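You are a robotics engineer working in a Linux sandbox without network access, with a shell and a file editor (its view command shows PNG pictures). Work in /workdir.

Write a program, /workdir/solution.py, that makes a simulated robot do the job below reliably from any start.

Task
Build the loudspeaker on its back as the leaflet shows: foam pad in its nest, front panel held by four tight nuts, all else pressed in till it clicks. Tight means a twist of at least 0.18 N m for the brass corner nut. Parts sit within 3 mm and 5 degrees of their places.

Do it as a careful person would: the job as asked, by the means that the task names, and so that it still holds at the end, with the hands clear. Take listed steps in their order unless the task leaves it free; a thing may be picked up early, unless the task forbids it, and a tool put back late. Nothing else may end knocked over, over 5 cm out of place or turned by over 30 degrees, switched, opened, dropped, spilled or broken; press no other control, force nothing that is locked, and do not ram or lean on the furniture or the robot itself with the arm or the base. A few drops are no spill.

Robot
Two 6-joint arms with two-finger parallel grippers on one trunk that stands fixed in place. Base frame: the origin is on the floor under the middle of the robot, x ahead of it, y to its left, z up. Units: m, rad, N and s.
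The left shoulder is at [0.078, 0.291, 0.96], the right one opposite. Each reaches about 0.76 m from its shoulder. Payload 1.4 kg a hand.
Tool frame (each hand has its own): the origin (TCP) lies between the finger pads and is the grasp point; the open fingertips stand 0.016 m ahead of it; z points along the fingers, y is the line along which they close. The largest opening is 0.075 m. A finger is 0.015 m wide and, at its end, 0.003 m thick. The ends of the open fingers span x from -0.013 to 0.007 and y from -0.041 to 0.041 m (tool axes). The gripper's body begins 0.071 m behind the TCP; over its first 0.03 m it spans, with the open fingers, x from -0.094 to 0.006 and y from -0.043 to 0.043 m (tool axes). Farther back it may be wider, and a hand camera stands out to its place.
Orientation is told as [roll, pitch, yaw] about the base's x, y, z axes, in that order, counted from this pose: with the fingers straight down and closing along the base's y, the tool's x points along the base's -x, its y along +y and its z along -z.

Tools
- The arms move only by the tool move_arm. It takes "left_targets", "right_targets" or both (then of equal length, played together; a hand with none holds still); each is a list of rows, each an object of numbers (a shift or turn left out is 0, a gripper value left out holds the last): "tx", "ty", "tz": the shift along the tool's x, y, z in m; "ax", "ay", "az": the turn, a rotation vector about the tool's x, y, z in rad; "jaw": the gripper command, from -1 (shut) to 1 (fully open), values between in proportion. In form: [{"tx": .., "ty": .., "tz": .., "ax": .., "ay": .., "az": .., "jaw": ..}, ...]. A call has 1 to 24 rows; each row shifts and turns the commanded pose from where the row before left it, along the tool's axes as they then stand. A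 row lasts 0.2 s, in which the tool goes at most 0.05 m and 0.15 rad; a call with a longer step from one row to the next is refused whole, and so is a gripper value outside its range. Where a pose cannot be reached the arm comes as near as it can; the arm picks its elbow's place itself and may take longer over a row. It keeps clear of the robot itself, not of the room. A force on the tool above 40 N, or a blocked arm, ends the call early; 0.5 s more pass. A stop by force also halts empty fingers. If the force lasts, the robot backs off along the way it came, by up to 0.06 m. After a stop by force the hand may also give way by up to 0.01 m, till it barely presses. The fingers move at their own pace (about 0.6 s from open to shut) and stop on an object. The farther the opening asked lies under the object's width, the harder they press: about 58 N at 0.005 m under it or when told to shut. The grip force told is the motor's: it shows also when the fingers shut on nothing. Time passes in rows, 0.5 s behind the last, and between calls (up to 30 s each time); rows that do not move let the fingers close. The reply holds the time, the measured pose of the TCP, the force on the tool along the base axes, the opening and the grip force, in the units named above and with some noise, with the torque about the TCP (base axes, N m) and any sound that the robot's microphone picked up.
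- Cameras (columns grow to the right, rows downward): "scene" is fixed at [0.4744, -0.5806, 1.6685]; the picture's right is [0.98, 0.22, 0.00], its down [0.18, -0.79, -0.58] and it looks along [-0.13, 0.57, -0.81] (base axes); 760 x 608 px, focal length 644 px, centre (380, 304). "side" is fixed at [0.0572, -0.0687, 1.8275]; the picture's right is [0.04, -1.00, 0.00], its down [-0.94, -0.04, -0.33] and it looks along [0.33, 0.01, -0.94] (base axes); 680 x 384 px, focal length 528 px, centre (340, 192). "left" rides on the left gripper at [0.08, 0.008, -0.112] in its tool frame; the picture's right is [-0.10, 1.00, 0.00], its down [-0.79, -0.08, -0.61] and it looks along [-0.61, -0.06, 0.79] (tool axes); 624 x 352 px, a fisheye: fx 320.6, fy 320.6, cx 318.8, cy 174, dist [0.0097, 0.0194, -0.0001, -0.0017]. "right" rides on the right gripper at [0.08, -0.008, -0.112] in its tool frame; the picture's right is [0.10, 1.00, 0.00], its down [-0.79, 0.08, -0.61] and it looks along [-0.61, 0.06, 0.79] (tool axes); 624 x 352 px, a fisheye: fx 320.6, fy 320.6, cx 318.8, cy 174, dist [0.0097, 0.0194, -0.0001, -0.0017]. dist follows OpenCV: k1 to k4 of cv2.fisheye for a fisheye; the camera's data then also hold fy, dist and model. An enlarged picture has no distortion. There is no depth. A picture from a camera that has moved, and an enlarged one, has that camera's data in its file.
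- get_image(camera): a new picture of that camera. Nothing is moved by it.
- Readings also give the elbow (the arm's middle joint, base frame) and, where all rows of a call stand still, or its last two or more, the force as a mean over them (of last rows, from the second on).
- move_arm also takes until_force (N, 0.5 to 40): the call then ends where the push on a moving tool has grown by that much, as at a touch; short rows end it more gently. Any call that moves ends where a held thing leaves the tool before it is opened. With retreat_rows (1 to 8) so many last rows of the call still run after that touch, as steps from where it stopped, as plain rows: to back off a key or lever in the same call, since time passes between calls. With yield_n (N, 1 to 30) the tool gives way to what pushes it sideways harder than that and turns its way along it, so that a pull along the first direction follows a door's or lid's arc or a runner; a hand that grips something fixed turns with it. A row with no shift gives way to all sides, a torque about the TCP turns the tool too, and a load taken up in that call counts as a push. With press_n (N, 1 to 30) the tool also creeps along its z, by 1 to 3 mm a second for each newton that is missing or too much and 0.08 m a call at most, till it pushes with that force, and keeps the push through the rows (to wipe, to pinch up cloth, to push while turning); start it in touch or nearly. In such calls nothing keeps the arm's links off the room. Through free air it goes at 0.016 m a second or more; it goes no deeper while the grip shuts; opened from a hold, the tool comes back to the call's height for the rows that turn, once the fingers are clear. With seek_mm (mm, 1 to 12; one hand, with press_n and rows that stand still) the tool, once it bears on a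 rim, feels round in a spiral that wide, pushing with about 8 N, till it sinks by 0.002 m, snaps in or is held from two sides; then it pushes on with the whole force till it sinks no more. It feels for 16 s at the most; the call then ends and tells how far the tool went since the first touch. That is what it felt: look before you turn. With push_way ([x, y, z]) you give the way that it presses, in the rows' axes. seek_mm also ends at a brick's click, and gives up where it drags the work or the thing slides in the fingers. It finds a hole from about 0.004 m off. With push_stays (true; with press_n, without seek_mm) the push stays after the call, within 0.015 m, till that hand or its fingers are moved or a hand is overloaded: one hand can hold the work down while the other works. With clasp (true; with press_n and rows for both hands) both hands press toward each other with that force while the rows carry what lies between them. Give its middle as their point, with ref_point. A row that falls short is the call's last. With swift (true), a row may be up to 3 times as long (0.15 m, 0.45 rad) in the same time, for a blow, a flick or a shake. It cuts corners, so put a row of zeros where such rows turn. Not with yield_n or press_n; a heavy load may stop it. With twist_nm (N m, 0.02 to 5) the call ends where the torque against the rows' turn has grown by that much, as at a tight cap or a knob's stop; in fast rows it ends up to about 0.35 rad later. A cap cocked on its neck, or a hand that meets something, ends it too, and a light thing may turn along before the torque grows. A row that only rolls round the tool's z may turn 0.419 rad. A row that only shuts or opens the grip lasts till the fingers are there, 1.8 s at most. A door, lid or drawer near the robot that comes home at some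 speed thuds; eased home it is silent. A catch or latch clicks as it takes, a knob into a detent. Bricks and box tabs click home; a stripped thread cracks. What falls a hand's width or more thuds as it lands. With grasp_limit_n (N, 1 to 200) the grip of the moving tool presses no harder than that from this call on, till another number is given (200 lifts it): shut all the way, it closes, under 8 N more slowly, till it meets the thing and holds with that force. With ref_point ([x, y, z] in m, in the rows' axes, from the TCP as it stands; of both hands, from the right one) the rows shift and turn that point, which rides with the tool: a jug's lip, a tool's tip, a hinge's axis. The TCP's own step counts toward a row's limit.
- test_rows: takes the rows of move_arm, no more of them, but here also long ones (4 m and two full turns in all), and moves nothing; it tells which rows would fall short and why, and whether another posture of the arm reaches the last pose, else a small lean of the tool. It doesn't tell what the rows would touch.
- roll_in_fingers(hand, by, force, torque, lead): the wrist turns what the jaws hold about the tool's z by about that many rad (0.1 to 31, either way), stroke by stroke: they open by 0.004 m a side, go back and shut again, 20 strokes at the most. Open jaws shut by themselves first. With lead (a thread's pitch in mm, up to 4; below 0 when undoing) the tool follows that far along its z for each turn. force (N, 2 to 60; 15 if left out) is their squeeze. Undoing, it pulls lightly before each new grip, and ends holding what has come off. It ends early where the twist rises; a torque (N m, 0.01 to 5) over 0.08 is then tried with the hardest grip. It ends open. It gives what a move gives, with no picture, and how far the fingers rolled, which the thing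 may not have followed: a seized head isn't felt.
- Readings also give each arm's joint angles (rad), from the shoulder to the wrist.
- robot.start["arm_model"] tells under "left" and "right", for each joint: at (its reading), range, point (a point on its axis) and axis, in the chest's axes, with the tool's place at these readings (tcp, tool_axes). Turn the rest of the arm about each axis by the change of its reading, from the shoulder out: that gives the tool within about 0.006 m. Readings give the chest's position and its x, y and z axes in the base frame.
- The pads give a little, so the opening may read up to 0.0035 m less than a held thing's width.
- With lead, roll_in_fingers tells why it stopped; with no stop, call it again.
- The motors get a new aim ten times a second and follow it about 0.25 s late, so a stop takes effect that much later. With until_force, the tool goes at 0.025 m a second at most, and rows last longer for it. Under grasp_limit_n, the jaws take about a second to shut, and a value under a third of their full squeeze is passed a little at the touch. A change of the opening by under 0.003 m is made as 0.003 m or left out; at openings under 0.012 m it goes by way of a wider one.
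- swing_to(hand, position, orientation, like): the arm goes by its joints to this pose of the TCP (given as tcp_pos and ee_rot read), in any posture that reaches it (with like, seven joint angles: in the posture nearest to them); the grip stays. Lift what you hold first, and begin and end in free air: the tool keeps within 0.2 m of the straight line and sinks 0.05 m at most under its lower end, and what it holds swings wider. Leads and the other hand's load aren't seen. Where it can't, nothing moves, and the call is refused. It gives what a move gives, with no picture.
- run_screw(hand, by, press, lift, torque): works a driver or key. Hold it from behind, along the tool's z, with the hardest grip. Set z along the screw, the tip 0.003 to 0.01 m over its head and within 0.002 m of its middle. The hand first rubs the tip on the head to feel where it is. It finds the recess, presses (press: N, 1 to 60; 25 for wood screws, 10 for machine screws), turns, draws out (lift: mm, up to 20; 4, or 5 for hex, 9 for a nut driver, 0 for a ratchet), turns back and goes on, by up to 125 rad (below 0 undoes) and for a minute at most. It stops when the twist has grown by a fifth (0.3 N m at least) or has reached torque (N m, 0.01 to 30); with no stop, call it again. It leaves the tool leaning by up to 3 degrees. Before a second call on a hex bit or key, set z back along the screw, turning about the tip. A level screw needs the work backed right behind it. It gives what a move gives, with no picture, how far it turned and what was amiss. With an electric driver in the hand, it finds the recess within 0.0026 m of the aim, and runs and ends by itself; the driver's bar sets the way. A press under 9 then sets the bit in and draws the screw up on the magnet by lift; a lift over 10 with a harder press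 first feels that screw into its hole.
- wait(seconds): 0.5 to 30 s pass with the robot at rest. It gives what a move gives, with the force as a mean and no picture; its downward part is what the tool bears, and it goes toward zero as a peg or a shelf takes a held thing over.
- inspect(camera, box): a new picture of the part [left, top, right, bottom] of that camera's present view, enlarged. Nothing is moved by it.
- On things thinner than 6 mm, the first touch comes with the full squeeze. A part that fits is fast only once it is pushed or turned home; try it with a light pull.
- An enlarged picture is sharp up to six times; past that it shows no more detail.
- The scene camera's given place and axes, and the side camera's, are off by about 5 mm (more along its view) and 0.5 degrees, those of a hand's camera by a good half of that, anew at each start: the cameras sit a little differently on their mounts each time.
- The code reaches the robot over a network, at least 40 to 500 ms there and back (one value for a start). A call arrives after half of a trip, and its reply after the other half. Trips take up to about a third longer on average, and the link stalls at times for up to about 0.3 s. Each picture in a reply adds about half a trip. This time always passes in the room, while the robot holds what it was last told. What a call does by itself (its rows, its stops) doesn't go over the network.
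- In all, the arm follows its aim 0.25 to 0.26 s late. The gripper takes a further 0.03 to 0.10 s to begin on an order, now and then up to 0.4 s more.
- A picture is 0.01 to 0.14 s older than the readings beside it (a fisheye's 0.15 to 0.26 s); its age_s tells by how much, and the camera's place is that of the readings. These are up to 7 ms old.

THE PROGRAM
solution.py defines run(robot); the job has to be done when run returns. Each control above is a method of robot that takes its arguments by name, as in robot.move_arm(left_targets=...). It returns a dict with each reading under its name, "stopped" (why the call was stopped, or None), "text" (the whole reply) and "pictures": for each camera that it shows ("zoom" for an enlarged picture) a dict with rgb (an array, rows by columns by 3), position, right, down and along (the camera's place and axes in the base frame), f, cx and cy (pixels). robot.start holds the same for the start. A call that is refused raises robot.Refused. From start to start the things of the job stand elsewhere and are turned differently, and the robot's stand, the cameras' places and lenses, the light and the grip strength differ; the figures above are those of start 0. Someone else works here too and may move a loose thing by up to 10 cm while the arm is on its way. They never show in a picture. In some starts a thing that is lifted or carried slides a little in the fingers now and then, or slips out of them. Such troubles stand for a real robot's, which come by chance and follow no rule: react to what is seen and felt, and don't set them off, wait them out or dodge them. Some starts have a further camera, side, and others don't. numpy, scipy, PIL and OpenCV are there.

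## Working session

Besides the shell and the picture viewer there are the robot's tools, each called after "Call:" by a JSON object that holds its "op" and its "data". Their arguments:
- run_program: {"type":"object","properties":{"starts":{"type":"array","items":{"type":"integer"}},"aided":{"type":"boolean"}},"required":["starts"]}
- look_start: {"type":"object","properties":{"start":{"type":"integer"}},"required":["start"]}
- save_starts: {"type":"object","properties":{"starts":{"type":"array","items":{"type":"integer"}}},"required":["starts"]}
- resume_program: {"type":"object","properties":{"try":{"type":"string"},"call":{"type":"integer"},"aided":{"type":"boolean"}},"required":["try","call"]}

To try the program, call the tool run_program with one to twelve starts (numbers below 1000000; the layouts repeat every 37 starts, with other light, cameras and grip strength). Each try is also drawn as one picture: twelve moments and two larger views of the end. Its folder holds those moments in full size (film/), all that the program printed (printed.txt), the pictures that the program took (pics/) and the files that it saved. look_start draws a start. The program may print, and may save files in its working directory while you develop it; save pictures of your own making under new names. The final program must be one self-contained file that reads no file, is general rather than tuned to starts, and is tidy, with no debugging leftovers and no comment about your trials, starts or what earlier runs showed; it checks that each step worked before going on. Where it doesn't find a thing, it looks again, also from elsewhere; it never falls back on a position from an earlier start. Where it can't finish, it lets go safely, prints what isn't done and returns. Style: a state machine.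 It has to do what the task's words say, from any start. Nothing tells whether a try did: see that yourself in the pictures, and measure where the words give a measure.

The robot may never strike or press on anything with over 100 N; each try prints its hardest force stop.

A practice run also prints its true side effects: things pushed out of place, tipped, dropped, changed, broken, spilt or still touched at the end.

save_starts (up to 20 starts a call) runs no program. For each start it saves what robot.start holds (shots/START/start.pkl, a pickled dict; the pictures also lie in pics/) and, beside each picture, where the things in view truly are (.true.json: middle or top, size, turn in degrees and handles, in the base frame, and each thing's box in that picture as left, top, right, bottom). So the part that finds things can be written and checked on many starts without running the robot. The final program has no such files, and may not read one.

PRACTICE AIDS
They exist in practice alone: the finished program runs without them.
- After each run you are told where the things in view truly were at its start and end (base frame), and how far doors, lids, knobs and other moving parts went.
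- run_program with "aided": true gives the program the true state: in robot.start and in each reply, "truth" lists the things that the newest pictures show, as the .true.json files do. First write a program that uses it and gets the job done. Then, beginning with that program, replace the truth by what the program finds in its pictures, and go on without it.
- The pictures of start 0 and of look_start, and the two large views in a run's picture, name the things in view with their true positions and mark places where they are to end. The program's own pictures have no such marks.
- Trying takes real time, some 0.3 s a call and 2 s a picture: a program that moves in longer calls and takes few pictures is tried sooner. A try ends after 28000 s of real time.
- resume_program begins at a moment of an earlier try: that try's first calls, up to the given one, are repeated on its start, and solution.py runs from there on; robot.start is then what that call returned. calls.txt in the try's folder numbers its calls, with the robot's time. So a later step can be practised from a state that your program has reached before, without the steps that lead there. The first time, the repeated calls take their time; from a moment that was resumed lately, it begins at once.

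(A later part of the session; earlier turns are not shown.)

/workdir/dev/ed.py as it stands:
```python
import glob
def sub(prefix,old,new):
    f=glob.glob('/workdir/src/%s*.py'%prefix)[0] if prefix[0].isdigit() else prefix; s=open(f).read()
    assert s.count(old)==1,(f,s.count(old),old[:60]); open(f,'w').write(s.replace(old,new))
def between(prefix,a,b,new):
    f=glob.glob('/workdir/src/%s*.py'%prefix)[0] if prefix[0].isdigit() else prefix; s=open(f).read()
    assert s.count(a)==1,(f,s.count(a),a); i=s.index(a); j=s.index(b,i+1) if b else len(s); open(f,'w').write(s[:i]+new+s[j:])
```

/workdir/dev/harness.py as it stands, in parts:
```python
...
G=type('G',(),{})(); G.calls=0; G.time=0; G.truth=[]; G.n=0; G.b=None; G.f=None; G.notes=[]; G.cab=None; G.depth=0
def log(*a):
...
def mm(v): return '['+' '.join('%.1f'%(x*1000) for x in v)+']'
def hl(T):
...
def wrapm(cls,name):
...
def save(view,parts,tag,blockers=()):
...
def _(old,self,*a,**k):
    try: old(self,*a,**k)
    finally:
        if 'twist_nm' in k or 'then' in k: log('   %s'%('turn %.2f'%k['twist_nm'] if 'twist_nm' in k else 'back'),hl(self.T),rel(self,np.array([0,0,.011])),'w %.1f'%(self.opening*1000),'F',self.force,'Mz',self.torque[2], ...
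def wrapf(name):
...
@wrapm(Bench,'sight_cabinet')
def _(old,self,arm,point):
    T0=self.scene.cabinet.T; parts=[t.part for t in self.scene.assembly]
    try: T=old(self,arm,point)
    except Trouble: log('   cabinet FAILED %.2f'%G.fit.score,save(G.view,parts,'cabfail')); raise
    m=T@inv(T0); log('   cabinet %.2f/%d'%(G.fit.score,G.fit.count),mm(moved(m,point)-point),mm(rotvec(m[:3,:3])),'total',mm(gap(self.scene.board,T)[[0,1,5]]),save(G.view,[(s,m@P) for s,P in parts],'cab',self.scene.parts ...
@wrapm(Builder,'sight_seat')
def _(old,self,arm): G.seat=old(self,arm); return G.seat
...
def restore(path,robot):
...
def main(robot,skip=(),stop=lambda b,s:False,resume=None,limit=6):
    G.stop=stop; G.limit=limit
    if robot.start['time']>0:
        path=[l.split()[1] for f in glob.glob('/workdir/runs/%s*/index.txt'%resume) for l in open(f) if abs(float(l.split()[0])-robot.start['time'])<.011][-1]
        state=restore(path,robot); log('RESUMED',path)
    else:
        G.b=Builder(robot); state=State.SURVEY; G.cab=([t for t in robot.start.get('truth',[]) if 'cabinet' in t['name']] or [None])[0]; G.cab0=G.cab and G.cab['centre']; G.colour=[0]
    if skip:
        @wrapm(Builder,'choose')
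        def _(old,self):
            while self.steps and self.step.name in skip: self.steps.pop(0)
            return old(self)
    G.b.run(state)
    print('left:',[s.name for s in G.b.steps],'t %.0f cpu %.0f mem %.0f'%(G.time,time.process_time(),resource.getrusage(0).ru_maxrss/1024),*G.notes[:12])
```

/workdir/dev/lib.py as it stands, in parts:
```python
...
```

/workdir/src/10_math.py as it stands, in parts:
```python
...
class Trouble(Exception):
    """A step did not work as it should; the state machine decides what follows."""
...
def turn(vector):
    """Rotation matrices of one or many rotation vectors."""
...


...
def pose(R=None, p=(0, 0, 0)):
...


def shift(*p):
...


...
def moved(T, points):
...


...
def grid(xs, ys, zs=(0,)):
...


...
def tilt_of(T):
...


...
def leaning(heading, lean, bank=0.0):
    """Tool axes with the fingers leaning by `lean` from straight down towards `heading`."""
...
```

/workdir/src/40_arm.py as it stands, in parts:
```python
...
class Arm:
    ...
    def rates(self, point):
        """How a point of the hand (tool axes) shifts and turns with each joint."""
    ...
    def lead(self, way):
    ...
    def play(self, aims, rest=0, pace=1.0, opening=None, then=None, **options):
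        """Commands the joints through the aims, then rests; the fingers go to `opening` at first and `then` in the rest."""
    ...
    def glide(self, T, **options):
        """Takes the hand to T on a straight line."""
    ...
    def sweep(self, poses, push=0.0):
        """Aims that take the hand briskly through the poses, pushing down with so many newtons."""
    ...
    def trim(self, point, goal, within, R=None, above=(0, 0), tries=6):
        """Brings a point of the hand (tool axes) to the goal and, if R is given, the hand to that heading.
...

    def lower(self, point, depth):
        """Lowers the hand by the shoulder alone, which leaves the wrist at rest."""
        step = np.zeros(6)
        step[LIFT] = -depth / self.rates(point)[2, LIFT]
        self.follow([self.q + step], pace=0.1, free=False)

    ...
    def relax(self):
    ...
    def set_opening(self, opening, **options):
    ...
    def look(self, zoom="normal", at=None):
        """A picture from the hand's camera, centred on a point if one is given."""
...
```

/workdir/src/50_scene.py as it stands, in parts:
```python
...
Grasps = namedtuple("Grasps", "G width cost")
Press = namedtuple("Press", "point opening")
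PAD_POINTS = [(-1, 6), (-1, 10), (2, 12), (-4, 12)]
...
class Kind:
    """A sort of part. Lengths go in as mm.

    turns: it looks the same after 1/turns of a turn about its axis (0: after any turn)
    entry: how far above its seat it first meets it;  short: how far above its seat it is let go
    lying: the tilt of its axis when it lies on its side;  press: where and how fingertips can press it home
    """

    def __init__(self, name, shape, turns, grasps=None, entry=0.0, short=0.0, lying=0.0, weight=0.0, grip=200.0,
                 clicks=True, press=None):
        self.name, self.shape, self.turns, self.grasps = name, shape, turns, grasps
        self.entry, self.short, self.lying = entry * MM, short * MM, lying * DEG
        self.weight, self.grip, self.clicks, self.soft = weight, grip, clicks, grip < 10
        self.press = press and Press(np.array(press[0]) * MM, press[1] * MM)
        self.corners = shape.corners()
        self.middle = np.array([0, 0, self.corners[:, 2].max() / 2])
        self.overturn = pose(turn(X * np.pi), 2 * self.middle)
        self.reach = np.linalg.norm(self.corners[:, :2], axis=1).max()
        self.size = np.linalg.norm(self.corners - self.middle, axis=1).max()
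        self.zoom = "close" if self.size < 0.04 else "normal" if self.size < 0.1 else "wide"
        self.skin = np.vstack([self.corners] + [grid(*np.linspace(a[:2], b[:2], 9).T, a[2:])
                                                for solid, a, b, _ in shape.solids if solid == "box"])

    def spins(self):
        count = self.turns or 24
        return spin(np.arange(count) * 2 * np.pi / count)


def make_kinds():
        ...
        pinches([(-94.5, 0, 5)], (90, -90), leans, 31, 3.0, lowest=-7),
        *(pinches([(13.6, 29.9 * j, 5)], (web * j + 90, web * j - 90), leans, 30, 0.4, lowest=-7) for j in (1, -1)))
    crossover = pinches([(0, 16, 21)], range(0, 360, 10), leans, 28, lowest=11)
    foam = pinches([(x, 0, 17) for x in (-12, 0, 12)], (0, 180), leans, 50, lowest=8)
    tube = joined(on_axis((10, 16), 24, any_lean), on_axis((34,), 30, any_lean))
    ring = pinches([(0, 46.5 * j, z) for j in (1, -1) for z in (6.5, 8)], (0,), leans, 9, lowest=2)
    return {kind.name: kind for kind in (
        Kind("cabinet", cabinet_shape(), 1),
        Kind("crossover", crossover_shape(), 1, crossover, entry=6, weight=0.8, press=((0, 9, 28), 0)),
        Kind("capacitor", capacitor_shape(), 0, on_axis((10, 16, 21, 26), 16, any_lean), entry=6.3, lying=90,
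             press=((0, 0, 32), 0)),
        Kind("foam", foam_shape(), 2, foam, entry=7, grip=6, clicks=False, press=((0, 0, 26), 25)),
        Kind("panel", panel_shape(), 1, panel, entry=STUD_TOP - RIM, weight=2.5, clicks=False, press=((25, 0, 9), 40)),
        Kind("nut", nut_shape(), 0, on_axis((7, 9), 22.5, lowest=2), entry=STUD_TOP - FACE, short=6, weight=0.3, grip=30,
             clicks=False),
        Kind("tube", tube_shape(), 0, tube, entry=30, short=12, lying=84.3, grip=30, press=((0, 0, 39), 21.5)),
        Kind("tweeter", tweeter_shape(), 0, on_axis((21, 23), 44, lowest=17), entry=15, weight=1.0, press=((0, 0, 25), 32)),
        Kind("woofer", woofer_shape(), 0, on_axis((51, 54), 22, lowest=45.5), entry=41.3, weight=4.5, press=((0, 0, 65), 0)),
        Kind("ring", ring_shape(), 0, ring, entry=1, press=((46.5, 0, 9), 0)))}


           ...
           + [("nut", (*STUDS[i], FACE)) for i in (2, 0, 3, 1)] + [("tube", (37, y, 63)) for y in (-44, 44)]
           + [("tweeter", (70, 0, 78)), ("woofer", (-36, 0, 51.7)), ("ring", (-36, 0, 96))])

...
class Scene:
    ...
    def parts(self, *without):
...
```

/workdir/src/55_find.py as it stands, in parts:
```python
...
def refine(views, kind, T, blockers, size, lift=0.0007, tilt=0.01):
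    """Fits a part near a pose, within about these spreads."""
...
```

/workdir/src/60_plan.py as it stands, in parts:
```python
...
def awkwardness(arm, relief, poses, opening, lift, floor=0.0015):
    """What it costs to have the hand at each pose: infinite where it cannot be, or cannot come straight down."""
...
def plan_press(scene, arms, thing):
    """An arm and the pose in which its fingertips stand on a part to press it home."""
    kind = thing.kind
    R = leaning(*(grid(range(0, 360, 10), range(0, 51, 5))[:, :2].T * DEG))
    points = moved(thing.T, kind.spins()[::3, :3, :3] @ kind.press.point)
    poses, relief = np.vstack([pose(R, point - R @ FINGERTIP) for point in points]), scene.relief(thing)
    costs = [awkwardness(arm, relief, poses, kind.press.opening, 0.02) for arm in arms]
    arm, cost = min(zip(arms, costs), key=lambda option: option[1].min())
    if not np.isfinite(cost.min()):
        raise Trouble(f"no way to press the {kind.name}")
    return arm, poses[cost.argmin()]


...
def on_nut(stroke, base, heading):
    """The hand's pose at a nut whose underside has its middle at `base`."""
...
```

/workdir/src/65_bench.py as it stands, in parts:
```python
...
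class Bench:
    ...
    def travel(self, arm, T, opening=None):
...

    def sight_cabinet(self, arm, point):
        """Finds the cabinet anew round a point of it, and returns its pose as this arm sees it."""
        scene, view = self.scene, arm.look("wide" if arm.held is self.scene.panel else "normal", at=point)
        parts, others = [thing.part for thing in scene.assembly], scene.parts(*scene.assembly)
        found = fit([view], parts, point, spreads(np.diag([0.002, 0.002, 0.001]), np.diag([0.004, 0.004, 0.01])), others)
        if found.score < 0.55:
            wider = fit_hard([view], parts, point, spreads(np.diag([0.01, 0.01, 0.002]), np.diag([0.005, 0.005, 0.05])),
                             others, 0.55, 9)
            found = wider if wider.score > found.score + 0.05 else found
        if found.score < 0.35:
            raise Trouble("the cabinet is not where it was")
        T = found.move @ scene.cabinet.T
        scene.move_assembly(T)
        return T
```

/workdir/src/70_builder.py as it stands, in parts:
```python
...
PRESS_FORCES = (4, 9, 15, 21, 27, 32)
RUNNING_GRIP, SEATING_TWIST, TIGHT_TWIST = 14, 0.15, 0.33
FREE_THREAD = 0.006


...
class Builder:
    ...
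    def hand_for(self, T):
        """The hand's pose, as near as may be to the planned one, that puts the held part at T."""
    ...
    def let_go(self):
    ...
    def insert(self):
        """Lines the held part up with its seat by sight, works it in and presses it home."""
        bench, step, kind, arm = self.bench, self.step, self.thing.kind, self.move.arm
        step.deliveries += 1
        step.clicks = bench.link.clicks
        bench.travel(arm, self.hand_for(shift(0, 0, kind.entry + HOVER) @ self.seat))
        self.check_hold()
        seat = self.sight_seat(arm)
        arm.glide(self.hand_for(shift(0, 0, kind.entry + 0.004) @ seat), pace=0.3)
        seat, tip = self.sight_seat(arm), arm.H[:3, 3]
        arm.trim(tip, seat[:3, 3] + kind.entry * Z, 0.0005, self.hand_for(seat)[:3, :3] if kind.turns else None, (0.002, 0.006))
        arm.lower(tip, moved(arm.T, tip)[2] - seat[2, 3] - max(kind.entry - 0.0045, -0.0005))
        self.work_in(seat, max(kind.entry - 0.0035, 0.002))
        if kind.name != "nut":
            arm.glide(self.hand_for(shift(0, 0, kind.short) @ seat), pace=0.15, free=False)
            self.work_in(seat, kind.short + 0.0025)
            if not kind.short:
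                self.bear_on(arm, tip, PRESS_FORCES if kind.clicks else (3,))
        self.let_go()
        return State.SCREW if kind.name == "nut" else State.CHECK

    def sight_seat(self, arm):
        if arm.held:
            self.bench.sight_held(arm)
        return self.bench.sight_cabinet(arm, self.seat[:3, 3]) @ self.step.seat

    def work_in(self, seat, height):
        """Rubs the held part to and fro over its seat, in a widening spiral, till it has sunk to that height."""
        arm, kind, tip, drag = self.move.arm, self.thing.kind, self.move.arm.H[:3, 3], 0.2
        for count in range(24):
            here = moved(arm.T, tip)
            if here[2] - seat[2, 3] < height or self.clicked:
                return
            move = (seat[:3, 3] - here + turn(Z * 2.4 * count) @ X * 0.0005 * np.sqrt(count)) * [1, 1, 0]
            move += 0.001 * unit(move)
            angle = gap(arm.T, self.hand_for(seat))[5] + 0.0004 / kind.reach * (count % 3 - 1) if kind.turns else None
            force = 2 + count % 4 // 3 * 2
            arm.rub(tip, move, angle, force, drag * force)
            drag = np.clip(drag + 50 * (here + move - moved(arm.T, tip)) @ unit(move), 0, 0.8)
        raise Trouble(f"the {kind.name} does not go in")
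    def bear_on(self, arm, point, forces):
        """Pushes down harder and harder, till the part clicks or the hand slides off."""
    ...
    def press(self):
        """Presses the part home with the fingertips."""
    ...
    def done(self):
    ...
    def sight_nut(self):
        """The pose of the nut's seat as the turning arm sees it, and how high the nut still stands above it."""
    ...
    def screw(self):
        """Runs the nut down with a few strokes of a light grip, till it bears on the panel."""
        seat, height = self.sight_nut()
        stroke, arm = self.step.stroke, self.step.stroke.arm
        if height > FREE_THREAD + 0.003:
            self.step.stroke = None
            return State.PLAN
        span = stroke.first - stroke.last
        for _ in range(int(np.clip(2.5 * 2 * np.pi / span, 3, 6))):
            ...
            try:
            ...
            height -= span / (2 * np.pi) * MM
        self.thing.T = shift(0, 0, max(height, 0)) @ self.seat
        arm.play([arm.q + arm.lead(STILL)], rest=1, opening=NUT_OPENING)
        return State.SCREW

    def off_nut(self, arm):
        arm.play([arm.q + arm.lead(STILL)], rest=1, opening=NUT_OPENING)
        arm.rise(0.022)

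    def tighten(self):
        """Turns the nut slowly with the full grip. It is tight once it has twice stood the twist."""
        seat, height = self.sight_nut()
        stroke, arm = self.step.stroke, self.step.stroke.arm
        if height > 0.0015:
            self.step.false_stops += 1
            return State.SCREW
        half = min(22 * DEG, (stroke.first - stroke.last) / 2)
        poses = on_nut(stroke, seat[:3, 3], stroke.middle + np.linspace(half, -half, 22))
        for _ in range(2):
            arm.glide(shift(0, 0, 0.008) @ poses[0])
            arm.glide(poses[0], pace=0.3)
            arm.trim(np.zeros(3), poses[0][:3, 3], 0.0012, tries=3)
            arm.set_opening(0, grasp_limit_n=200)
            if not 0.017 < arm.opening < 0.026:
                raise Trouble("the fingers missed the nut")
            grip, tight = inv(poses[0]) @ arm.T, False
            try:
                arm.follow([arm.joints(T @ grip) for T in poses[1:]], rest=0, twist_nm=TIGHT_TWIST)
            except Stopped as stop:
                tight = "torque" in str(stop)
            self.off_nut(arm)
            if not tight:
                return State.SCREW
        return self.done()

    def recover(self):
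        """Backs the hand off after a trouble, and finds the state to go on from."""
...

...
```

```bash
cd /workdir/dev && python3 - <<'E'
from ed import *
sub('50','Press = namedtuple("Press", "point opening")','Press = namedtuple("Press", "point opening ahead")')
sub('50','''    lying: the tilt of its axis when it lies on its side;  press: where and how fingertips can press it home
''','''    lying: the tilt of its axis when it lies on its side
    press: a point of its top, and with what opening and how far ahead of that point the fingertips press it home
''')
sub('50','Press(np.array(press[0]) * MM, press[1] * MM)','Press(*(np.array(value) * MM for value in press))')
sub('50','press=((0, 9, 28), 0)','press=((0, 9, 28), 0, 0)')
sub('50','press=((0, 0, 32), 0)','press=((0, 0, 32), 0, 0)')
sub('50','press=((0, 0, 26), 25)','press=((0, 0, 26), 25, 0)')
sub('50','press=((25, 0, 9), 40)','press=((25, 0, 9), 40, 0)')
sub('50','press=((0, 0, 39), 21.5)','press=((0, 0, 39), 21.5, 0)')
sub('50','weight=1.0, press=((0, 0, 25), 32)),','weight=1.0,\n             press=((0, 0, 25), 32, 0)),')
sub('50','weight=4.5, press=((0, 0, 65), 0)),','weight=4.5,\n             press=((0, 0, 65), 0, 0)),')
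sub('50','ring, entry=1, press=((46.5, 0, 9), 0))','ring, entry=2, short=1, press=((0, 0, 9), 75, 21))')
sub('50','("ring", (-36, 0, 96))','("ring", (-36, 0, 97.5))')
between('60','    R = leaning(*(grid(range(0, 360, 10), range(0, 51, 5))','    costs = [awkwardness(arm, relief, poses, kind.press.opening','''    heading, lean = grid(range(0, 360, 10), range(0, 51, 5))[:, :2].T * DEG
    R, points = leaning(heading, lean), moved(thing.T, kind.press.point) + kind.press.ahead * leaning(heading, np.pi / 2)[..., 2]
    poses, relief = pose(R, points - R @ FINGERTIP), scene.relief(thing)
''')
sub('40','''    def lower(self, point, depth):''','''    def landing(self, point, z):
        """Where a point of the hand comes to the height z when the shoulder alone lowers it."""
        here, arc = moved(self.T, point), self.rates(point)[:3, LIFT]
        return here + arc * (z - here[2]) / arc[2]

    def lower(self, point, depth):''')
sub('65','''    def sight_cabinet(self, arm, point):
        """Finds the cabinet anew round a point of it, and returns its pose as this arm sees it."""
        scene, view = self.scene, arm.look("wide" if arm.held is self.scene.panel else "normal", at=point)
''','''    def sight_landing(self, arm, place):
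        """How far beside a place in the cabinet the held part has come down; its height is known, so one picture tells."""
        thing, point = arm.held, moved(self.scene.cabinet.T, place)
        thing.T, view = arm.T @ arm.H, arm.look("normal", at=point)
        point, sight = moved(self.sight_cabinet(arm, point, view), place), thing.middle - view.eye
        T = shift(sight * (point[2] - thing.T[2, 3]) / sight[2]) @ thing.T
        found = refine([view], thing.kind, T, self.scene.parts(thing), 0.001, 1e-5, 0.02)
        return ((found.T if found.score > 0.2 else T)[:3, 3] - point) * [1, 1, 0]

    def sight_cabinet(self, arm, point, view=None):
        """Finds the cabinet anew round a point of it, and returns its pose as this arm sees it."""
        scene, view = self.scene, view or arm.look("wide" if arm.held is self.scene.panel else "normal", at=point)
''')
between('70','''        seat, tip = self.sight_seat(arm), arm.H[:3, 3]
''','''    def sight_seat(self, arm):''','''        seat = self.sight_seat(arm)
        (self.thread_on if kind.name == "nut" else self.fit_in)(arm, seat)
        self.let_go()
        return State.SCREW if kind.name == "nut" else State.CHECK

    def fit_in(self, arm, seat):
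        kind, tip = self.thing.kind, arm.H[:3, 3]
        arm.trim(tip, seat[:3, 3] + kind.entry * Z, 0.0005, self.hand_for(seat)[:3, :3] if kind.turns else None, (0.002, 0.006))
        arm.lower(tip, moved(arm.T, tip)[2] - seat[2, 3] - max(kind.entry - 0.0045, -0.0005))
        self.work_in(seat, max(kind.entry - 0.0035, 0.0035 if kind.short else 0.002))
        arm.glide(self.hand_for(shift(0, 0, kind.short) @ seat), pace=0.15, free=False)
        self.work_in(seat, kind.short + 0.0025)
        if not kind.short:
            self.bear_on(arm, tip, PRESS_FORCES if kind.clicks else (3,))

    def thread_on(self, arm, seat):
        """Sets the held nut down on the stud's end, sees how far off it is, and sets it down anew till it drops on."""
        tip, entry = arm.H[:3, 3], self.thing.kind.entry
        goal = seat[:3, 3] + entry * Z
        for count in range(14):
            arm.trim(tip, goal, 0.0003, above=(0.0015, 0.005))
            goal = arm.landing(tip, goal[2])
            arm.lower(tip, moved(arm.T, tip)[2] - seat[2, 3] - FREE_THREAD)
            off = moved(arm.T, tip) - seat[:3, 3]
            if off[2] < FREE_THREAD + 0.0025 and np.linalg.norm(off[:2]) < 0.006:
                return
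            off = self.bench.sight_landing(arm, self.step.seat[:3, 3] + entry * Z)
            goal += turn(Z * 2.4 * count) @ X * 0.00025 * np.sqrt(max(count - 1, 0)) - np.clip(off, -0.004, 0.004)
            arm.lower(tip, moved(arm.T, tip)[2] - goal[2] - 0.003)
        raise Trouble("the nut does not go on its stud")

''')
sub('70','''        self.thing.T = shift(0, 0, max(height, 0)) @ self.seat
        arm.play([arm.q + arm.lead(STILL)], rest=1, opening=NUT_OPENING)
        return State.SCREW
''','''        self.thing.T = shift(0, 0, max(height, 0)) @ self.seat
        arm.play([arm.q + arm.lead(STILL)], rest=1, opening=NUT_OPENING)
        return State.SCREW if height > -0.001 else State.TIGHTEN
''')
between('70','    def tighten(self):','    def recover(self):','''    def tighten(self):
        """Turns the nut on in small steps with the full grip, till it stands the twist."""
        seat, height = self.sight_nut()
        stroke, arm, base = self.step.stroke, self.step.stroke.arm, seat[:3, 3]
        self.step.false_stops += 1
        if height > 0.003:
            return State.SCREW
        heading, twist = min(stroke.first, stroke.middle + 50 * DEG), 0.0
        T = on_nut(stroke, base, heading)
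        self.bench.travel(arm, shift(0, 0, 0.008) @ T, NUT_OPENING)
        arm.glide(T, pace=0.3)
        arm.trim(np.zeros(3), T[:3, 3], 0.0012, tries=3)
        arm.set_opening(0, grasp_limit_n=200)
        if not 0.017 < arm.opening < 0.026:
            raise Trouble("the fingers missed the nut")
        grip = inv(T) @ arm.T
        while twist < TIGHT_TWIST and heading > stroke.last:
            step = np.clip((TIGHT_TWIST + 0.05 - twist) / NUT_STIFFNESS, 2 * DEG, 10 * DEG)
            arm.play(arm.sweep(on_nut(stroke, base, heading - step * np.array([0, 1])) @ grip)[1:], rest=2, pace=0.6)
            heading, twist = heading - step, arm.torque[2]
        holds = twist >= TIGHT_TWIST and arm.opening > 0.017
        self.off_nut(arm)
        return self.done() if holds else State.SCREW

''')
sub('70','''RUNNING_GRIP, SEATING_TWIST, TIGHT_TWIST = 14, 0.15, 0.33
FREE_THREAD = 0.006
''','''RUNNING_GRIP, SEATING_TWIST, TIGHT_TWIST = 14, 0.15, 0.36
FREE_THREAD, NUT_STIFFNESS = 0.006, 1.5
''')
sub('70','''    def off_nut(self, arm):
        arm.play([arm.q + arm.lead(STILL)], rest=1, opening=NUT_OPENING)
''','''    def off_nut(self, arm):
        arm.relax()
        arm.set_opening(NUT_OPENING)
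''')
H='/workdir/dev/harness.py'
sub(H,'''def _(old,self,arm,point):
    T0=self.scene.cabinet.T; parts=[t.part for t in self.scene.assembly]
    try: T=old(self,arm,point)''','''def _(old,self,arm,point,view=None):
    T0=self.scene.cabinet.T; parts=[t.part for t in self.scene.assembly]
    try: T=old(self,arm,point,view)''')
sub(H,'''@wrapm(Builder,'sight_seat')''','''@wrapm(Bench,'sight_landing')
def _(old,self,arm,place):
    off=old(self,arm,place); log('   landed %.2f'%G.refine.score,'off [%.2f %.2f]'%tuple(off[:2]*1000),'tilt %.1f'%np.degrees(tilt_of(G.refine.T)),'Fz',arm.force[2],save(G.view,[(arm.held.kind.shape,G.refine.T)],'landed')); return off
@wrapm(Arm,'landing')
def _(old,self,point,z):
    p=old(self,point,z); log('   landing [%.2f %.2f]'%tuple((p-G.seat[:3,3])[:2]*1000),'q',mm(self.q),self.way); return p
@wrapm(Builder,'sight_seat')''')
sub(H,'''        if 'twist_nm' in k or 'then' in k: log('   %s'%('turn %.2f'%k['twist_nm'] if 'twist_nm' in k else 'back')''','''        if 'twist_nm' in k or 'then' in k or k.get('pace')==.6: log('   %s'%('turn %.2f'%k['twist_nm'] if 'twist_nm' in k else 'back' if 'then' in k else 'tighten')''')
sub(H,"'Mz',self.torque[2],'lag'","'Mz %+.3f'%self.torque[2],'lag'")
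sub(H,'''    if skip:
''','''    G.skip=skip
    if skip:
''')
E
cat > ../solution.py <<'E'
import sys,os; sys.path.insert(0,'/workdir/dev')
import harness
from harness import *
@wrapm(Builder,'screw')
def _(old,self): return self.done()
@wrapm(Builder,'thread_on')
def _(old,self,arm,seat):
    old(self,arm,seat); log('   IN',mm(arm.q)); self.bench.sight_landing(arm,self.step.seat[:3,3]+.006*Z)
@wrapm(Arm,'play')
def _(old,self,aims,*a,**k):
    q=self.q; old(self,aims,*a,**k)
    if G.state=='INSERT' and G.b.step.name=='nut' and np.abs(self.q-q).max()<.03: log('      ~cmd',mm(self.aim-q),'got',mm(self.q-q))
def run(robot):
    inner=('crossover','capacitor','foam'); top=('tube','tweeter','woofer','ring')
    harness.main(robot,skip=inner+top,limit=5)
E
python3 names.py; export OMP_NUM_THREADS=1; python3 - <<'E'
import sys; sys.path.insert(0,'/workdir/dev')
from harness import *
restore('/workdir/runs/028_start8/ck0324.pkl',None)
b=G.b; b.thing.kind=make_kinds()['ring']
arm,T=plan_press(b.scene,b.bench.arms,b.thing); print(arm.side,hl(T),mm(moved(T,FINGERTIP)-b.thing.T[:3,3]))
E
```

```text
unused local x in hides
unused local y in hides
unused local view in outlines
unused local spacing in outlines
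unused local along in edges_across
unused local .0 in genexpr
unused local blockers in fit
unused local now in fit
unused local .0 in genexpr
unused local .0 in genexpr
unused local .0 in genexpr
unused local .0 in genexpr
unused local opening in hand_hulls
unused local spare in hand_hulls
unused local side in hand_hulls
unused local opening in hand_points
unused local ys in hand_points
unused local .0 in genexpr
unused local middles in weight
unused local weights in weight
unused local .0 in genexpr
unused local cube in hulls
unused local way in glide
unused local push in sweep
unused local height in rise
unused local headings in pinches
unused local leans in pinches
unused local .0 in genexpr
unused local .0 in genexpr
unused local .0 in genexpr
unused local name in loose
unused local without in parts
unused local strength in edge_field
unused local angle in edge_field
unused local .0 in genexpr
unused local .0 in genexpr
unused local field in find_board
unused local colours in likeness
unused local lying in rests
unused local .0 in genexpr
unused local spot in locate
unused local fields in locate
unused local .0 in genexpr
unused local blockers in best_views
unused local points in best_views
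unused local .0 in genexpr
unused local .0 in genexpr
unused local .0 in genexpr
unused local level in route
unused local .0 in genexpr
unused local q in genexpr
unused local far in viewpoint
unused local R in viewpoint
unused local scene in restings
unused local relief in restings
unused local poses in restings
unused local T in table
unused local up in table
unused local relief in table
unused local .0 in genexpr
unused local relief in plan_press
unused local .0 in genexpr
unused local landmarks in calibrate
unused local .0 in genexpr
unused local .0 in genexpr
unused local lift in sight_resting
unused local tilt in sight_resting
unused local .0 in genexpr
unused local .0 in genexpr
unused local .0 in genexpr
unused: ['run']
unused methods: ['survey', 'choose', 'search', 'plan', 'check', 'screw', 'tighten', 'recover', 'finish']
long lines: [909]
left 70/0/0 [7.2 19.8 9.0]
```

Call:
{"op": "run_program", "data": {"starts": [3,4,5,10,11,12], "aided": true}}

```text
start 3: the program ran to its end; ended at 930 s after 596 calls; force stops 0; side effects: none; picture: runs/030_start3/film.png
truly, at the start (base frame, m): yellow foam pad middle [0.451, 0.319, 0.784], turned -90.0 degrees; cream front panel middle [0.376, 0.172, 0.789], turned -90.0 degrees; green crossover board middle [0.351, 0.365, 0.785], turned -125.0 degrees; blue capacitor middle [0.235, 0.19, 0.779], turned -96.0 degrees; brass corner nut middle [0.273, -0.112, 0.776], turned 5.0 degrees; brass corner nut middle [0.274, -0.177, 0.776], turned 151.0 degrees; brass corner nut middle [0.271, -0.252, 0.776], turned -90.0 degrees; brass corner nut middle [0.271, -0.31, 0.776], turned -90.0 degrees; woofer middle [0.456, -0.166, 0.803], turned -90.0 degrees; silver trim ring middle [0.456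, -0.306, 0.775], turned -90.0 degrees; tweeter middle [0.338, -0.112, 0.786], turned 138.0 degrees; grey port tube middle [0.32, -0.359, 0.785], turned 28.0 degrees; grey port tube middle [0.296, -0.23, 0.785], turned 166.0 degrees; speaker cabinet middle [0.376, -0.006, 0.823], turned -90.0 degrees; speaker work board middle [0.376, -0.006, 0.773], turned -90.0 degrees; loudspeaker leaflet middle [0.632, -0.095, 0.893], turned -91.0 degrees
truly, at the end (base frame, m): yellow foam pad middle [0.451, 0.319, 0.784], turned -90.0 degrees; cream front panel middle [0.375, -0.006, 0.86], turned -90.0 degrees; green crossover board middle [0.351, 0.365, 0.785], turned -125.0 degrees; blue capacitor middle [0.236, 0.189, 0.779], turned -30.0 degrees; brass corner nut middle [0.279, -0.063, 0.876], turned -141.0 degrees; brass corner nut middle [0.272, -0.182, 0.776], turned 156.0 degrees; brass corner nut middle [0.271, -0.252, 0.776], turned -90.0 degrees; brass corner nut middle [0.271, -0.31, 0.776], turned -90.0 degrees; woofer middle [0.456, -0.166, 0.803], turned -90.0 degrees; silver trim ring middle [0.456, -0.306, 0.775], turned -90.0 degrees; tweeter middle [0.338, -0.112, 0.786], turned 138.0 degrees; grey port tube middle [0.317, -0.355, 0.784], turned 107.0 degrees; grey port tube middle [0.296, -0.235, 0.784], turned -116.0 degrees; lighter trigger middle [0.516, 0.655, 0.788], slid to -0.0 (shut 0.0, open 0.003); coffee pot middle [0.57, -0.413, 0.805], turned 90.0 degrees; candle lighter middle [0.513, 0.641, 0.772], turned -100.0 degrees
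truly, parts that move: lighter trigger slides from 0 (shut) to 3 (open) mm: -0 at the start, -0 to -0 on the way, -0 at the end
left: ['nut', 'nut', 'nut', 'tube', 'tube', 'tweeter', 'woofer', 'ring'] t 930 cpu 45 mem 188 nut:INSERT:Trouble nut:INSERT:Trouble nut:INSERT:Trouble nut:INSERT:Stopped nut:INSERT:Trouble nut:INSERT:Trouble

start 4: the program ran to its end; ended at 972 s after 579 calls; force stops 2, the hardest at 81 N; side effects: none; picture: runs/030_start4/film.png
truly, at the start (base frame, m): yellow foam pad middle [0.401, 0.369, 0.784], turned -90.0 degrees; cream front panel middle [0.326, 0.222, 0.789], turned -90.0 degrees; green crossover board middle [0.225, 0.429, 0.785], turned 121.0 degrees; blue capacitor middle [0.189, 0.121, 0.779], turned 63.0 degrees; brass corner nut middle [0.221, -0.086, 0.776], turned -90.0 degrees; brass corner nut middle [0.221, -0.144, 0.776], turned -90.0 degrees; brass corner nut middle [0.221, -0.202, 0.776], turned -90.0 degrees; brass corner nut middle [0.221, -0.26, 0.776], turned -90.0 degrees; woofer middle [0.406, -0.116, 0.803], turned -90.0 degrees; silver trim ring middle [0.406, -0.256, 0.775], turned -90.0 degrees; tweeter middle [0.283, -0.287, 0.786], turned 172.0 degrees; grey port tube middle [0.312, -0.106, 0.785], turned -93.0 degrees; grey port tube middle [0.247, -0.06, 0.785], turned 174.0 degrees; speaker cabinet middle [0.326, 0.044, 0.823], turned -90.0 degrees; speaker work board middle [0.326, 0.044, 0.773], turned -90.0 degrees; loudspeaker leaflet middle [0.578, -0.05, 0.893], turned -90.0 degrees
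truly, at the end (base frame, m): yellow foam pad middle [0.401, 0.369, 0.784], turned -90.0 degrees; cream front panel middle [0.326, 0.05, 0.86], turned -92.0 degrees; green crossover board middle [0.225, 0.429, 0.785], turned 121.0 degrees; blue capacitor middle [0.189, 0.121, 0.779], turned 168.0 degrees; brass corner nut middle [0.226, -0.004, 0.876], turned -82.0 degrees; brass corner nut middle [0.424, 0.103, 0.876], turned -40.0 degrees; brass corner nut middle [0.222, -0.201, 0.776], turned -89.0 degrees; brass corner nut middle [0.221, -0.26, 0.776], turned -90.0 degrees; woofer middle [0.406, -0.116, 0.803], turned -90.0 degrees; silver trim ring middle [0.406, -0.256, 0.775], turned -90.0 degrees; tweeter middle [0.283, -0.287, 0.786], turned 172.0 degrees; grey port tube middle [0.318, -0.106, 0.784], turned -14.0 degrees; grey port tube middle [0.263, -0.085, 0.784], turned 130.0 degrees; lighter trigger middle [0.465, 0.706, 0.788], slid to -0.0 (shut 0.0, open 0.003); coffee pot middle [0.52, -0.363, 0.805], turned 90.0 degrees; candle lighter middle [0.463, 0.691, 0.772], turned -100.0 degrees
truly, parts that move: lighter trigger slides from 0 (shut) to 3 (open) mm: -0 at the start, -0 to -0 on the way, -0 at the end; music box lid turns from 0 (shut) to 100 (open) degrees: -0 at the start, -0 to -0 on the way, -0 at the end
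left: ['nut', 'nut', 'tube', 'tube', 'tweeter', 'woofer', 'ring'] t 972 cpu 45 mem 189 nut:PICK:Stopped nut:PICK:Stopped nut:INSERT:Trouble nut:INSERT:Trouble nut:INSERT:Trouble nut:INSERT:Trouble

start 5: the program ran to its end; ended at 993 s after 649 calls; force stops 0; side effects: none; picture: runs/030_start5/film.png
truly, at the start (base frame, m): yellow foam pad middle [0.494, 0.39, 0.784], turned 8.0 degrees; cream front panel middle [0.426, 0.222, 0.789], turned -90.0 degrees; green crossover board middle [0.339, 0.415, 0.785], turned -143.0 degrees; blue capacitor middle [0.326, 0.347, 0.779], turned -39.0 degrees; brass corner nut middle [0.321, -0.086, 0.776], turned -90.0 degrees; brass corner nut middle [0.321, -0.144, 0.776], turned -90.0 degrees; brass corner nut middle [0.321, -0.202, 0.776], turned -90.0 degrees; brass corner nut middle [0.321, -0.26, 0.776], turned -90.0 degrees; woofer middle [0.506, -0.116, 0.803], turned -90.0 degrees; silver trim ring middle [0.506, -0.256, 0.775], turned -90.0 degrees; tweeter middle [0.37, -0.277, 0.786], turned 49.0 degrees; grey port tube middle [0.386, -0.063, 0.785], turned 124.0 degrees; grey port tube middle [0.287, -0.321, 0.785], turned -63.0 degrees; speaker cabinet middle [0.426, 0.044, 0.823], turned -90.0 degrees; speaker work board middle [0.426, 0.044, 0.773], turned -90.0 degrees; loudspeaker leaflet middle [0.68, -0.045, 0.893], turned -90.0 degrees
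truly, at the end (base frame, m): yellow foam pad middle [0.494, 0.39, 0.784], turned 8.0 degrees; cream front panel middle [0.425, 0.045, 0.86], turned -90.0 degrees; green crossover board middle [0.339, 0.415, 0.785], turned -143.0 degrees; blue capacitor middle [0.325, 0.345, 0.779], turned -133.0 degrees; brass corner nut middle [0.329, -0.012, 0.876], turned 83.0 degrees; brass corner nut middle [0.322, -0.147, 0.776], turned -98.0 degrees; brass corner nut middle [0.321, -0.202, 0.776], turned -90.0 degrees; brass corner nut middle [0.321, -0.26, 0.776], turned -90.0 degrees; woofer middle [0.506, -0.116, 0.803], turned -90.0 degrees; silver trim ring middle [0.506, -0.256, 0.775], turned -90.0 degrees; tweeter middle [0.37, -0.277, 0.786], turned 49.0 degrees; grey port tube middle [0.391, -0.061, 0.784], turned 45.0 degrees; grey port tube middle [0.262, -0.352, 0.773], turned -160.0 degrees
truly, parts that move: lighter trigger slides from 0 (shut) to 3 (open) mm: -0 at the start, -0 to -0 on the way, -0 at the end
left: ['nut', 'nut', 'nut', 'tube', 'tube', 'tweeter', 'woofer', 'ring'] t 993 cpu 45 mem 185 nut:INSERT:Stopped nut:INSERT:OutOfReach nut:INSERT:OutOfReach nut:INSERT:Trouble nut:INSERT:Trouble nut:INSERT:Trouble

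start 10: the program ran to its end; ended at 932 s after 573 calls; force stops 0; side effects: none; picture: runs/030_start10/film.png
truly, at the start (base frame, m): yellow foam pad middle [0.551, 0.269, 0.784], turned -90.0 degrees; cream front panel middle [0.476, 0.122, 0.789], turned -90.0 degrees; green crossover board middle [0.336, 0.301, 0.785], turned 78.0 degrees; blue capacitor middle [0.328, 0.211, 0.779], turned -33.0 degrees; brass corner nut middle [0.371, -0.161, 0.776], turned 164.0 degrees; brass corner nut middle [0.371, -0.244, 0.776], turned -90.0 degrees; brass corner nut middle [0.371, -0.302, 0.776], turned -90.0 degrees; brass corner nut middle [0.371, -0.36, 0.776], turned -90.0 degrees; woofer middle [0.556, -0.216, 0.803], turned -90.0 degrees; silver trim ring middle [0.556, -0.356, 0.775], turned -90.0 degrees; tweeter middle [0.33, -0.005, 0.786], turned -91.0 degrees; grey port tube middle [0.448, -0.271, 0.79], turned -90.0 degrees; grey port tube middle [0.495, -0.448, 0.78], turned -78.0 degrees; speaker cabinet middle [0.476, -0.056, 0.823], turned -90.0 degrees; speaker work board middle [0.476, -0.056, 0.773], turned -90.0 degrees
truly, at the end (base frame, m): yellow foam pad middle [0.551, 0.269, 0.784], turned -90.0 degrees; cream front panel middle [0.476, -0.055, 0.86], turned -90.0 degrees; green crossover board middle [0.336, 0.301, 0.785], turned 78.0 degrees; blue capacitor middle [0.328, 0.211, 0.779], turned -36.0 degrees; brass corner nut middle [0.379, -0.113, 0.876], turned 24.0 degrees; brass corner nut middle [0.414, -0.274, 0.776], turned -68.0 degrees; brass corner nut middle [0.371, -0.302, 0.776], turned -90.0 degrees; brass corner nut middle [0.371, -0.36, 0.776], turned -90.0 degrees; woofer middle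 [0.556, -0.216, 0.803], turned -90.0 degrees; silver trim ring middle [0.556, -0.356, 0.775], turned -90.0 degrees; tweeter middle [0.33, -0.005, 0.786], turned -91.0 degrees; grey port tube middle [0.448, -0.269, 0.79], turned -95.0 degrees; grey port tube middle [0.49, -0.45, 0.779], turned -130.0 degrees
truly, parts that move: lighter trigger slides from 0 (shut) to 3 (open) mm: -0 at the start, -0 to -0 on the way, -0 at the end
left: ['nut', 'nut', 'nut', 'tube', 'tube', 'tweeter', 'woofer', 'ring'] t 932 cpu 44 mem 186 nut:search nut:INSERT:Trouble nut:INSERT:Trouble nut:INSERT:Trouble nut:INSERT:Trouble nut:INSERT:Trouble

start 11: the program ran to its end; ended at 950 s after 603 calls; force stops 0; side effects: none; picture: runs/030_start11/film.png
truly, at the start (base frame, m): yellow foam pad middle [0.601, 0.369, 0.784], turned -90.0 degrees; cream front panel middle [0.526, 0.222, 0.789], turned -90.0 degrees; green crossover board middle [0.379, 0.425, 0.785], turned 92.0 degrees; blue capacitor middle [0.376, 0.145, 0.779], turned -79.0 degrees; brass corner nut middle [0.421, -0.086, 0.776], turned -90.0 degrees; brass corner nut middle [0.421, -0.144, 0.776], turned -90.0 degrees; brass corner nut middle [0.421, -0.202, 0.776], turned -90.0 degrees; brass corner nut middle [0.421, -0.26, 0.776], turned -90.0 degrees; woofer middle [0.606, -0.116, 0.803], turned -90.0 degrees; silver trim ring middle [0.606, -0.256, 0.775], turned -90.0 degrees; tweeter middle [0.471, -0.071, 0.786], turned -70.0 degrees; grey port tube middle [0.383, -0.32, 0.784], turned -162.0 degrees; grey port tube middle [0.448, -0.164, 0.784], turned -156.0 degrees; speaker cabinet middle [0.526, 0.044, 0.823], turned -90.0 degrees; speaker work board middle [0.526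, 0.044, 0.773], turned -90.0 degrees
truly, at the end (base frame, m): yellow foam pad middle [0.601, 0.369, 0.784], turned -90.0 degrees; cream front panel middle [0.525, 0.045, 0.86], turned -90.0 degrees; green crossover board middle [0.379, 0.425, 0.785], turned 92.0 degrees; blue capacitor middle [0.376, 0.145, 0.779], turned -79.0 degrees; brass corner nut middle [0.429, -0.013, 0.876], turned -61.0 degrees; brass corner nut middle [0.42, -0.146, 0.776], turned -99.0 degrees; brass corner nut middle [0.421, -0.202, 0.776], turned -90.0 degrees; brass corner nut middle [0.421, -0.26, 0.776], turned -90.0 degrees; woofer middle [0.606, -0.116, 0.803], turned -90.0 degrees; silver trim ring middle [0.606, -0.256, 0.775], turned -90.0 degrees; tweeter middle [0.471, -0.071, 0.786], turned -70.0 degrees; grey port tube middle [0.383, -0.32, 0.784], turned -162.0 degrees; grey port tube middle [0.449, -0.165, 0.784], turned -161.0 degrees
truly, parts that move: lighter trigger slides from 0 (shut) to 3 (open) mm: -0 at the start, -0 to -0 on the way, -0 at the end
left: ['nut', 'nut', 'nut', 'tube', 'tube', 'tweeter', 'woofer', 'ring'] t 950 cpu 46 mem 184 nut:INSERT:Trouble nut:INSERT:Trouble nut:INSERT:Trouble nut:INSERT:Trouble nut:INSERT:Trouble nut:INSERT:Trouble

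start 12: the program ran to its end; ended at 378 s after 211 calls; force stops 0; side effects: none; picture: runs/030_start12/film.png
truly, at the start (base frame, m): yellow foam pad middle [0.601, 0.369, 0.784], turned -90.0 degrees; cream front panel middle [0.526, 0.222, 0.789], turned -90.0 degrees; green crossover board middle [0.444, 0.422, 0.785], turned 114.0 degrees; blue capacitor middle [0.496, 0.413, 0.779], turned -19.0 degrees; brass corner nut middle [0.421, -0.086, 0.776], turned -90.0 degrees; brass corner nut middle [0.421, -0.144, 0.776], turned -90.0 degrees; brass corner nut middle [0.421, -0.202, 0.776], turned -90.0 degrees; brass corner nut middle [0.394, -0.251, 0.776], turned -7.0 degrees; woofer middle [0.606, -0.116, 0.803], turned -90.0 degrees; silver trim ring middle [0.606, -0.256, 0.775], turned -90.0 degrees; tweeter middle [0.469, -0.065, 0.786], turned -67.0 degrees; grey port tube middle [0.499, -0.271, 0.785], turned -3.0 degrees; grey port tube middle [0.484, -0.371, 0.773], turned -172.0 degrees; speaker cabinet middle [0.526, 0.044, 0.823], turned -90.0 degrees; speaker work board middle [0.526, 0.044, 0.773], turned -90.0 degrees
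truly, at the end (base frame, m): yellow foam pad middle [0.601, 0.369, 0.784], turned -90.0 degrees; cream front panel middle [0.526, 0.045, 0.86], turned -90.0 degrees; green crossover board middle [0.444, 0.422, 0.785], turned 114.0 degrees; blue capacitor middle [0.495, 0.411, 0.779], turned -100.0 degrees; brass corner nut middle [0.429, -0.013, 0.876], turned -44.0 degrees; brass corner nut middle [0.421, -0.144, 0.776], turned -90.0 degrees; brass corner nut middle [0.421, -0.202, 0.776], turned -90.0 degrees; brass corner nut middle [0.394, -0.251, 0.776], turned -7.0 degrees; woofer middle [0.606, -0.116, 0.803], turned -90.0 degrees; silver trim ring middle [0.606, -0.256, 0.775], turned -90.0 degrees; tweeter middle [0.469, -0.065, 0.786], turned -67.0 degrees; grey port tube middle [0.498, -0.276, 0.784], turned -82.0 degrees; grey port tube middle [0.484, -0.371, 0.773], turned -172.0 degrees
truly, parts that move: lighter trigger slides from 0 (shut) to 3 (open) mm: -0 at the start, -0 to -0 on the way, -0 at the end
left: ['nut', 'nut', 'nut', 'tube', 'tube', 'tweeter', 'woofer', 'ring'] t 378 cpu 36 mem 188 nut:search nut:LOOK:Trouble nut:LOOK:Trouble nut:LOOK:Trouble nut:LOOK:Trouble nut:LOOK:Trouble
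```

```bash
cd /workdir && grep -v "~cmd" runs/030_start3/log.txt | awk '/^INSERT nut/{n++} n>=1' | head -64 | cut -c1-140 | sed 's/q \[.*//'
```

```text
INSERT nut c108 t189
   held 0.42 [0.3 -0.3 0.5 1.0 13.7 0.0] w 20.5 err [0.2 -0.7 0.8] y-141 t0 #12
   cabinet 0.65/184 [0.7 0.6 0.6] [-2.4 0.6 1.2] total [0.1 0.5 -1.3] #13
   held 0.42 [-0.0 0.1 -0.3 -1.7 -0.2 -0.1] w 20.5 err [-0.4 -1.2 0.3] y-141 t1 #14
   cabinet 0.64/168 [0.4 -0.2 0.6] [-2.9 0.5 1.8] total [0.4 0.2 0.5] #15
   trim 150/-5/-0 [-2.6 0.9 2.1] -> [0.3 0.6 3.5] 6 calls
   landing [-0.17 -0.21] 
   lower [-1.0 0.5 6.2]
   IN [1000.6 251.0 1913.4 1013.7 1644.8 -1617.6]
   cabinet 0.59/152 [-1.1 1.0 0.5] [-1.0 0.2 6.9] total [-1.1 1.8 7.3] #16
   landed 0.61 off [0.15 -0.24] tilt 1.6 Fz -0.4 #17
   jaw 44 -> 44.5
SCREW nut c128 t217
LOOK nut c128 t217
   see nut r -60/-10/-0 0.69 moved [-2.7 -0.3 3.6] 1.5deg tilt 0 err [4.0 -0.8 -0.3] y151 t0 #18
PLAN nut c132 t226
   plan nut left 1.9 final -60/15/0 -30/15/0 G [-1.2 0.0 21.1] open [44.5 44.5]
PICK nut c132 t226
   see nut l -60/14/1 0.59 moved [1.8 1.6 -0.2] 0.3deg tilt 0 err [2.2 -2.4 -0.1] y151 t0 #19
   trim -60/15/-0 [-0.7 -0.8 2.1] -> [-0.7 -0.8 2.1] 0 calls
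   jaw 0 -> 21.1
   see nut l -60/15/0 0.57 moved [0.3 -0.2 0.1] 0.4deg tilt 1 err [2.8 -1.2 -0.2] y150 t0 #20
INSERT nut c143 t247
   held 0.53 [0.1 -0.3 0.2 1.8 4.1 -0.5] w 21.1 err [1.1 0.5 -0.3] y179 t0 #21
   cabinet 0.66/279 [0.3 -3.1 -0.0] [-1.6 1.5 -7.4] total [-1.3 -0.7 -0.0] #22
   held 0.50 [-0.1 0.2 -0.1 -0.7 -1.0 0.2] w 21.1 err [0.9 0.7 0.3] y179 t1 #23
   cabinet 0.66/276 [0.2 0.5 -0.5] [-0.0 1.4 1.5] total [-1.1 -0.4 1.5] #24
   trim -30/16/0 [-0.3 0.4 3.2] -> [2.6 -1.4 2.1] 6 calls
   landing [2.34 -1.17] 
   lower [2.6 -1.7 14.3]
   cabinet 0.65/277 [1.7 0.6 -0.4] [-2.8 0.4 1.7] total [0.6 -0.2 3.2] #25
   landed 0.65 off [3.22 -3.58] tilt 1.0 Fz 0.3 #26
   lower [1.6 -1.2 14.5]
   trim -30/15/0 [2.5 -3.7 2.5] -> [-1.1 0.7 1.0] 6 calls
   landing [-2.15 3.24] 
   lower [-2.0 2.9 13.5]
   cabinet 0.67/263 [0.5 0.8 -0.4] [-2.6 0.1 1.6] total [1.1 0.1 4.8] #27
   landed 0.70 off [-2.67 0.87] tilt 0.8 Fz 0.4 #28
   lower [-2.0 2.6 13.9]
   trim -29/16/0 [-2.5 0.3 1.9] -> [0.2 -0.4 1.4] 2 calls
   landing [0.56 2.12] 
   lower [0.9 1.6 13.8]
   cabinet 0.65/270 [-0.8 1.0 -0.6] [-1.0 1.4 0.3] total [0.2 1.0 5.1] #29
   landed 0.64 off [1.21 -1.09] tilt 0.1 Fz -0.3 #30
   lower [0.8 1.2 14.4]
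   trim -29/15/1 [1.4 -1.8 2.4] -> [0.2 -0.1 1.8] 3 calls
   landing [-0.71 2.98] 
   lower [0.0 2.2 13.9]
   cabinet 0.67/265 [0.8 -0.6 -0.3] [-2.5 0.4 -0.7] total [0.9 0.2 4.4] #31
   landed 0.63 off [-0.30 0.31] tilt 0.3 Fz 0.4 #32
   lower [0.3 2.4 14.2]
   trim -29/15/1 [0.5 -0.5 2.2] -> [-0.8 0.6 1.2] 6 calls
   landing [-1.18 3.68] 
   lower [0.3 3.1 13.8]
   cabinet 0.67/263 [0.4 0.8 -0.4] [-0.2 -0.4 1.1] total [1.4 0.9 5.5] #33
   landed 0.63 off [-0.34 0.59] tilt 0.4 Fz 0.3 #34
   lower [-0.3 3.3 14.2]
   trim -30/15/1 [0.9 0.3 2.2] -> [0.3 -0.2 1.5] 1 calls
   landing [-1.22 2.98] 
   lower [-0.7 3.1 13.9]
   cabinet 0.67/263 [-0.3 -0.5 -0.3] [-0.3 -0.4 -0.9] total [1.1 0.4 4.6] #35
   landed 0.63 off [-1.09 1.06] tilt 0.5 Fz -0.1 #36
   lower [-0.2 3.6 14.2]
   trim -30/16/0 [-0.4 2.0 2.2] -> [1.7 -1.5 1.8] 6 calls
```

```bash
cd /workdir && grep -n -B9 -A3 "stopped in row" runs/030_start4/log.txt | grep -v "~cmd" | cut -c1-200 | head -50
```

```text
53-CHECK panel c84 t165
54-   see panel l -150/-10/-0 0.83 moved [1.2 1.0 -0.7] 0.3deg tilt 0 err [-0.5 0.5 0.3] y-90 t0 at [0.0 0.0 89.5] #8
55-LOOK nut c87 t170
56-   see nut r -30/-10/-0 0.50 moved [-0.2 0.1 0.5] 0.1deg tilt 0 err [0.2 0.3 -0.1] y-90 t0 #9
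57-PLAN nut c92 t184
58-   plan nut right 1.3 final -30/-0/0 -30/0/0 G [-1.0 0.0 19.0] open [44.5 44.5]
59-PICK nut c92 t184
60-   see nut r -30/-0/0 0.60 moved [-0.1 -0.0 -0.0] 0.1deg tilt 0 err [0.3 0.4 -0.1] y-90 t0 #10
61-   trim -28/-5/-2 [-4.2 1.6 17.8] -> [-1.2 21.2 15.8] 3 calls
62:      ! 100 stops so far: 1, the hardest at 81 N | stopped in row 1 (right hand): the force on the tool passed its limit at 81 N (the readings are from after the stop); the commanded pose is now th
63:   TROUBLE Stopped('stopped in row 1 (right hand): the force on the tool passed its limit at 81 N (the readings are from after the stop); the commanded pose is now the measured one')
64-RECOVER nut c100 t198
65:nut: stopped in row 1 (right hand): the force on the tool passed its limit at 81 N (the readings are from after the stop); the commanded pose is now the measured one
66-      ! 101 stops so far: 1, the hardest at 81 N
67-      ! 102 stops so far: 1, the hardest at 81 N
68-      ! 103 stops so far: 1, the hardest at 81 N
--
81-      ! 111 stops so far: 1, the hardest at 81 N
82-      ! 112 stops so far: 1, the hardest at 81 N
83-   see nut r -30/-0/-0 0.63 moved [0.4 -0.5 0.1] 0.1deg tilt 0 err [-0.5 0.6 -0.4] y-91 t0 #12
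84-      ! 114 stops so far: 1, the hardest at 81 N
85-      ! 115 stops so far: 1, the hardest at 81 N
86-      ! 116 stops so far: 1, the hardest at 81 N
87-      ! 117 stops so far: 1, the hardest at 81 N
88-      ! 118 stops so far: 1, the hardest at 81 N
89-   trim -28/1/1 [4.2 27.1 9.7] -> [4.5 19.4 11.0] 3 calls
90:      ! 119 stops so far: 2, the hardest at 81 N | stopped in row 1 (right hand): the force on the tool passed its limit at 40 N (the readings are from after the stop); the commanded pose is now th
91:   TROUBLE Stopped('stopped in row 1 (right hand): the force on the tool passed its limit at 40 N (the readings are from after the stop); the commanded pose is now the measured one')
92-RECOVER nut c119 t228
93:nut: stopped in row 1 (right hand): the force on the tool passed its limit at 40 N (the readings are from after the stop); the commanded pose is now the measured one
94-      ! 120 stops so far: 2, the hardest at 81 N
95-      ! 121 stops so far: 2, the hardest at 81 N
96-      ! 122 stops so far: 2, the hardest at 81 N
```

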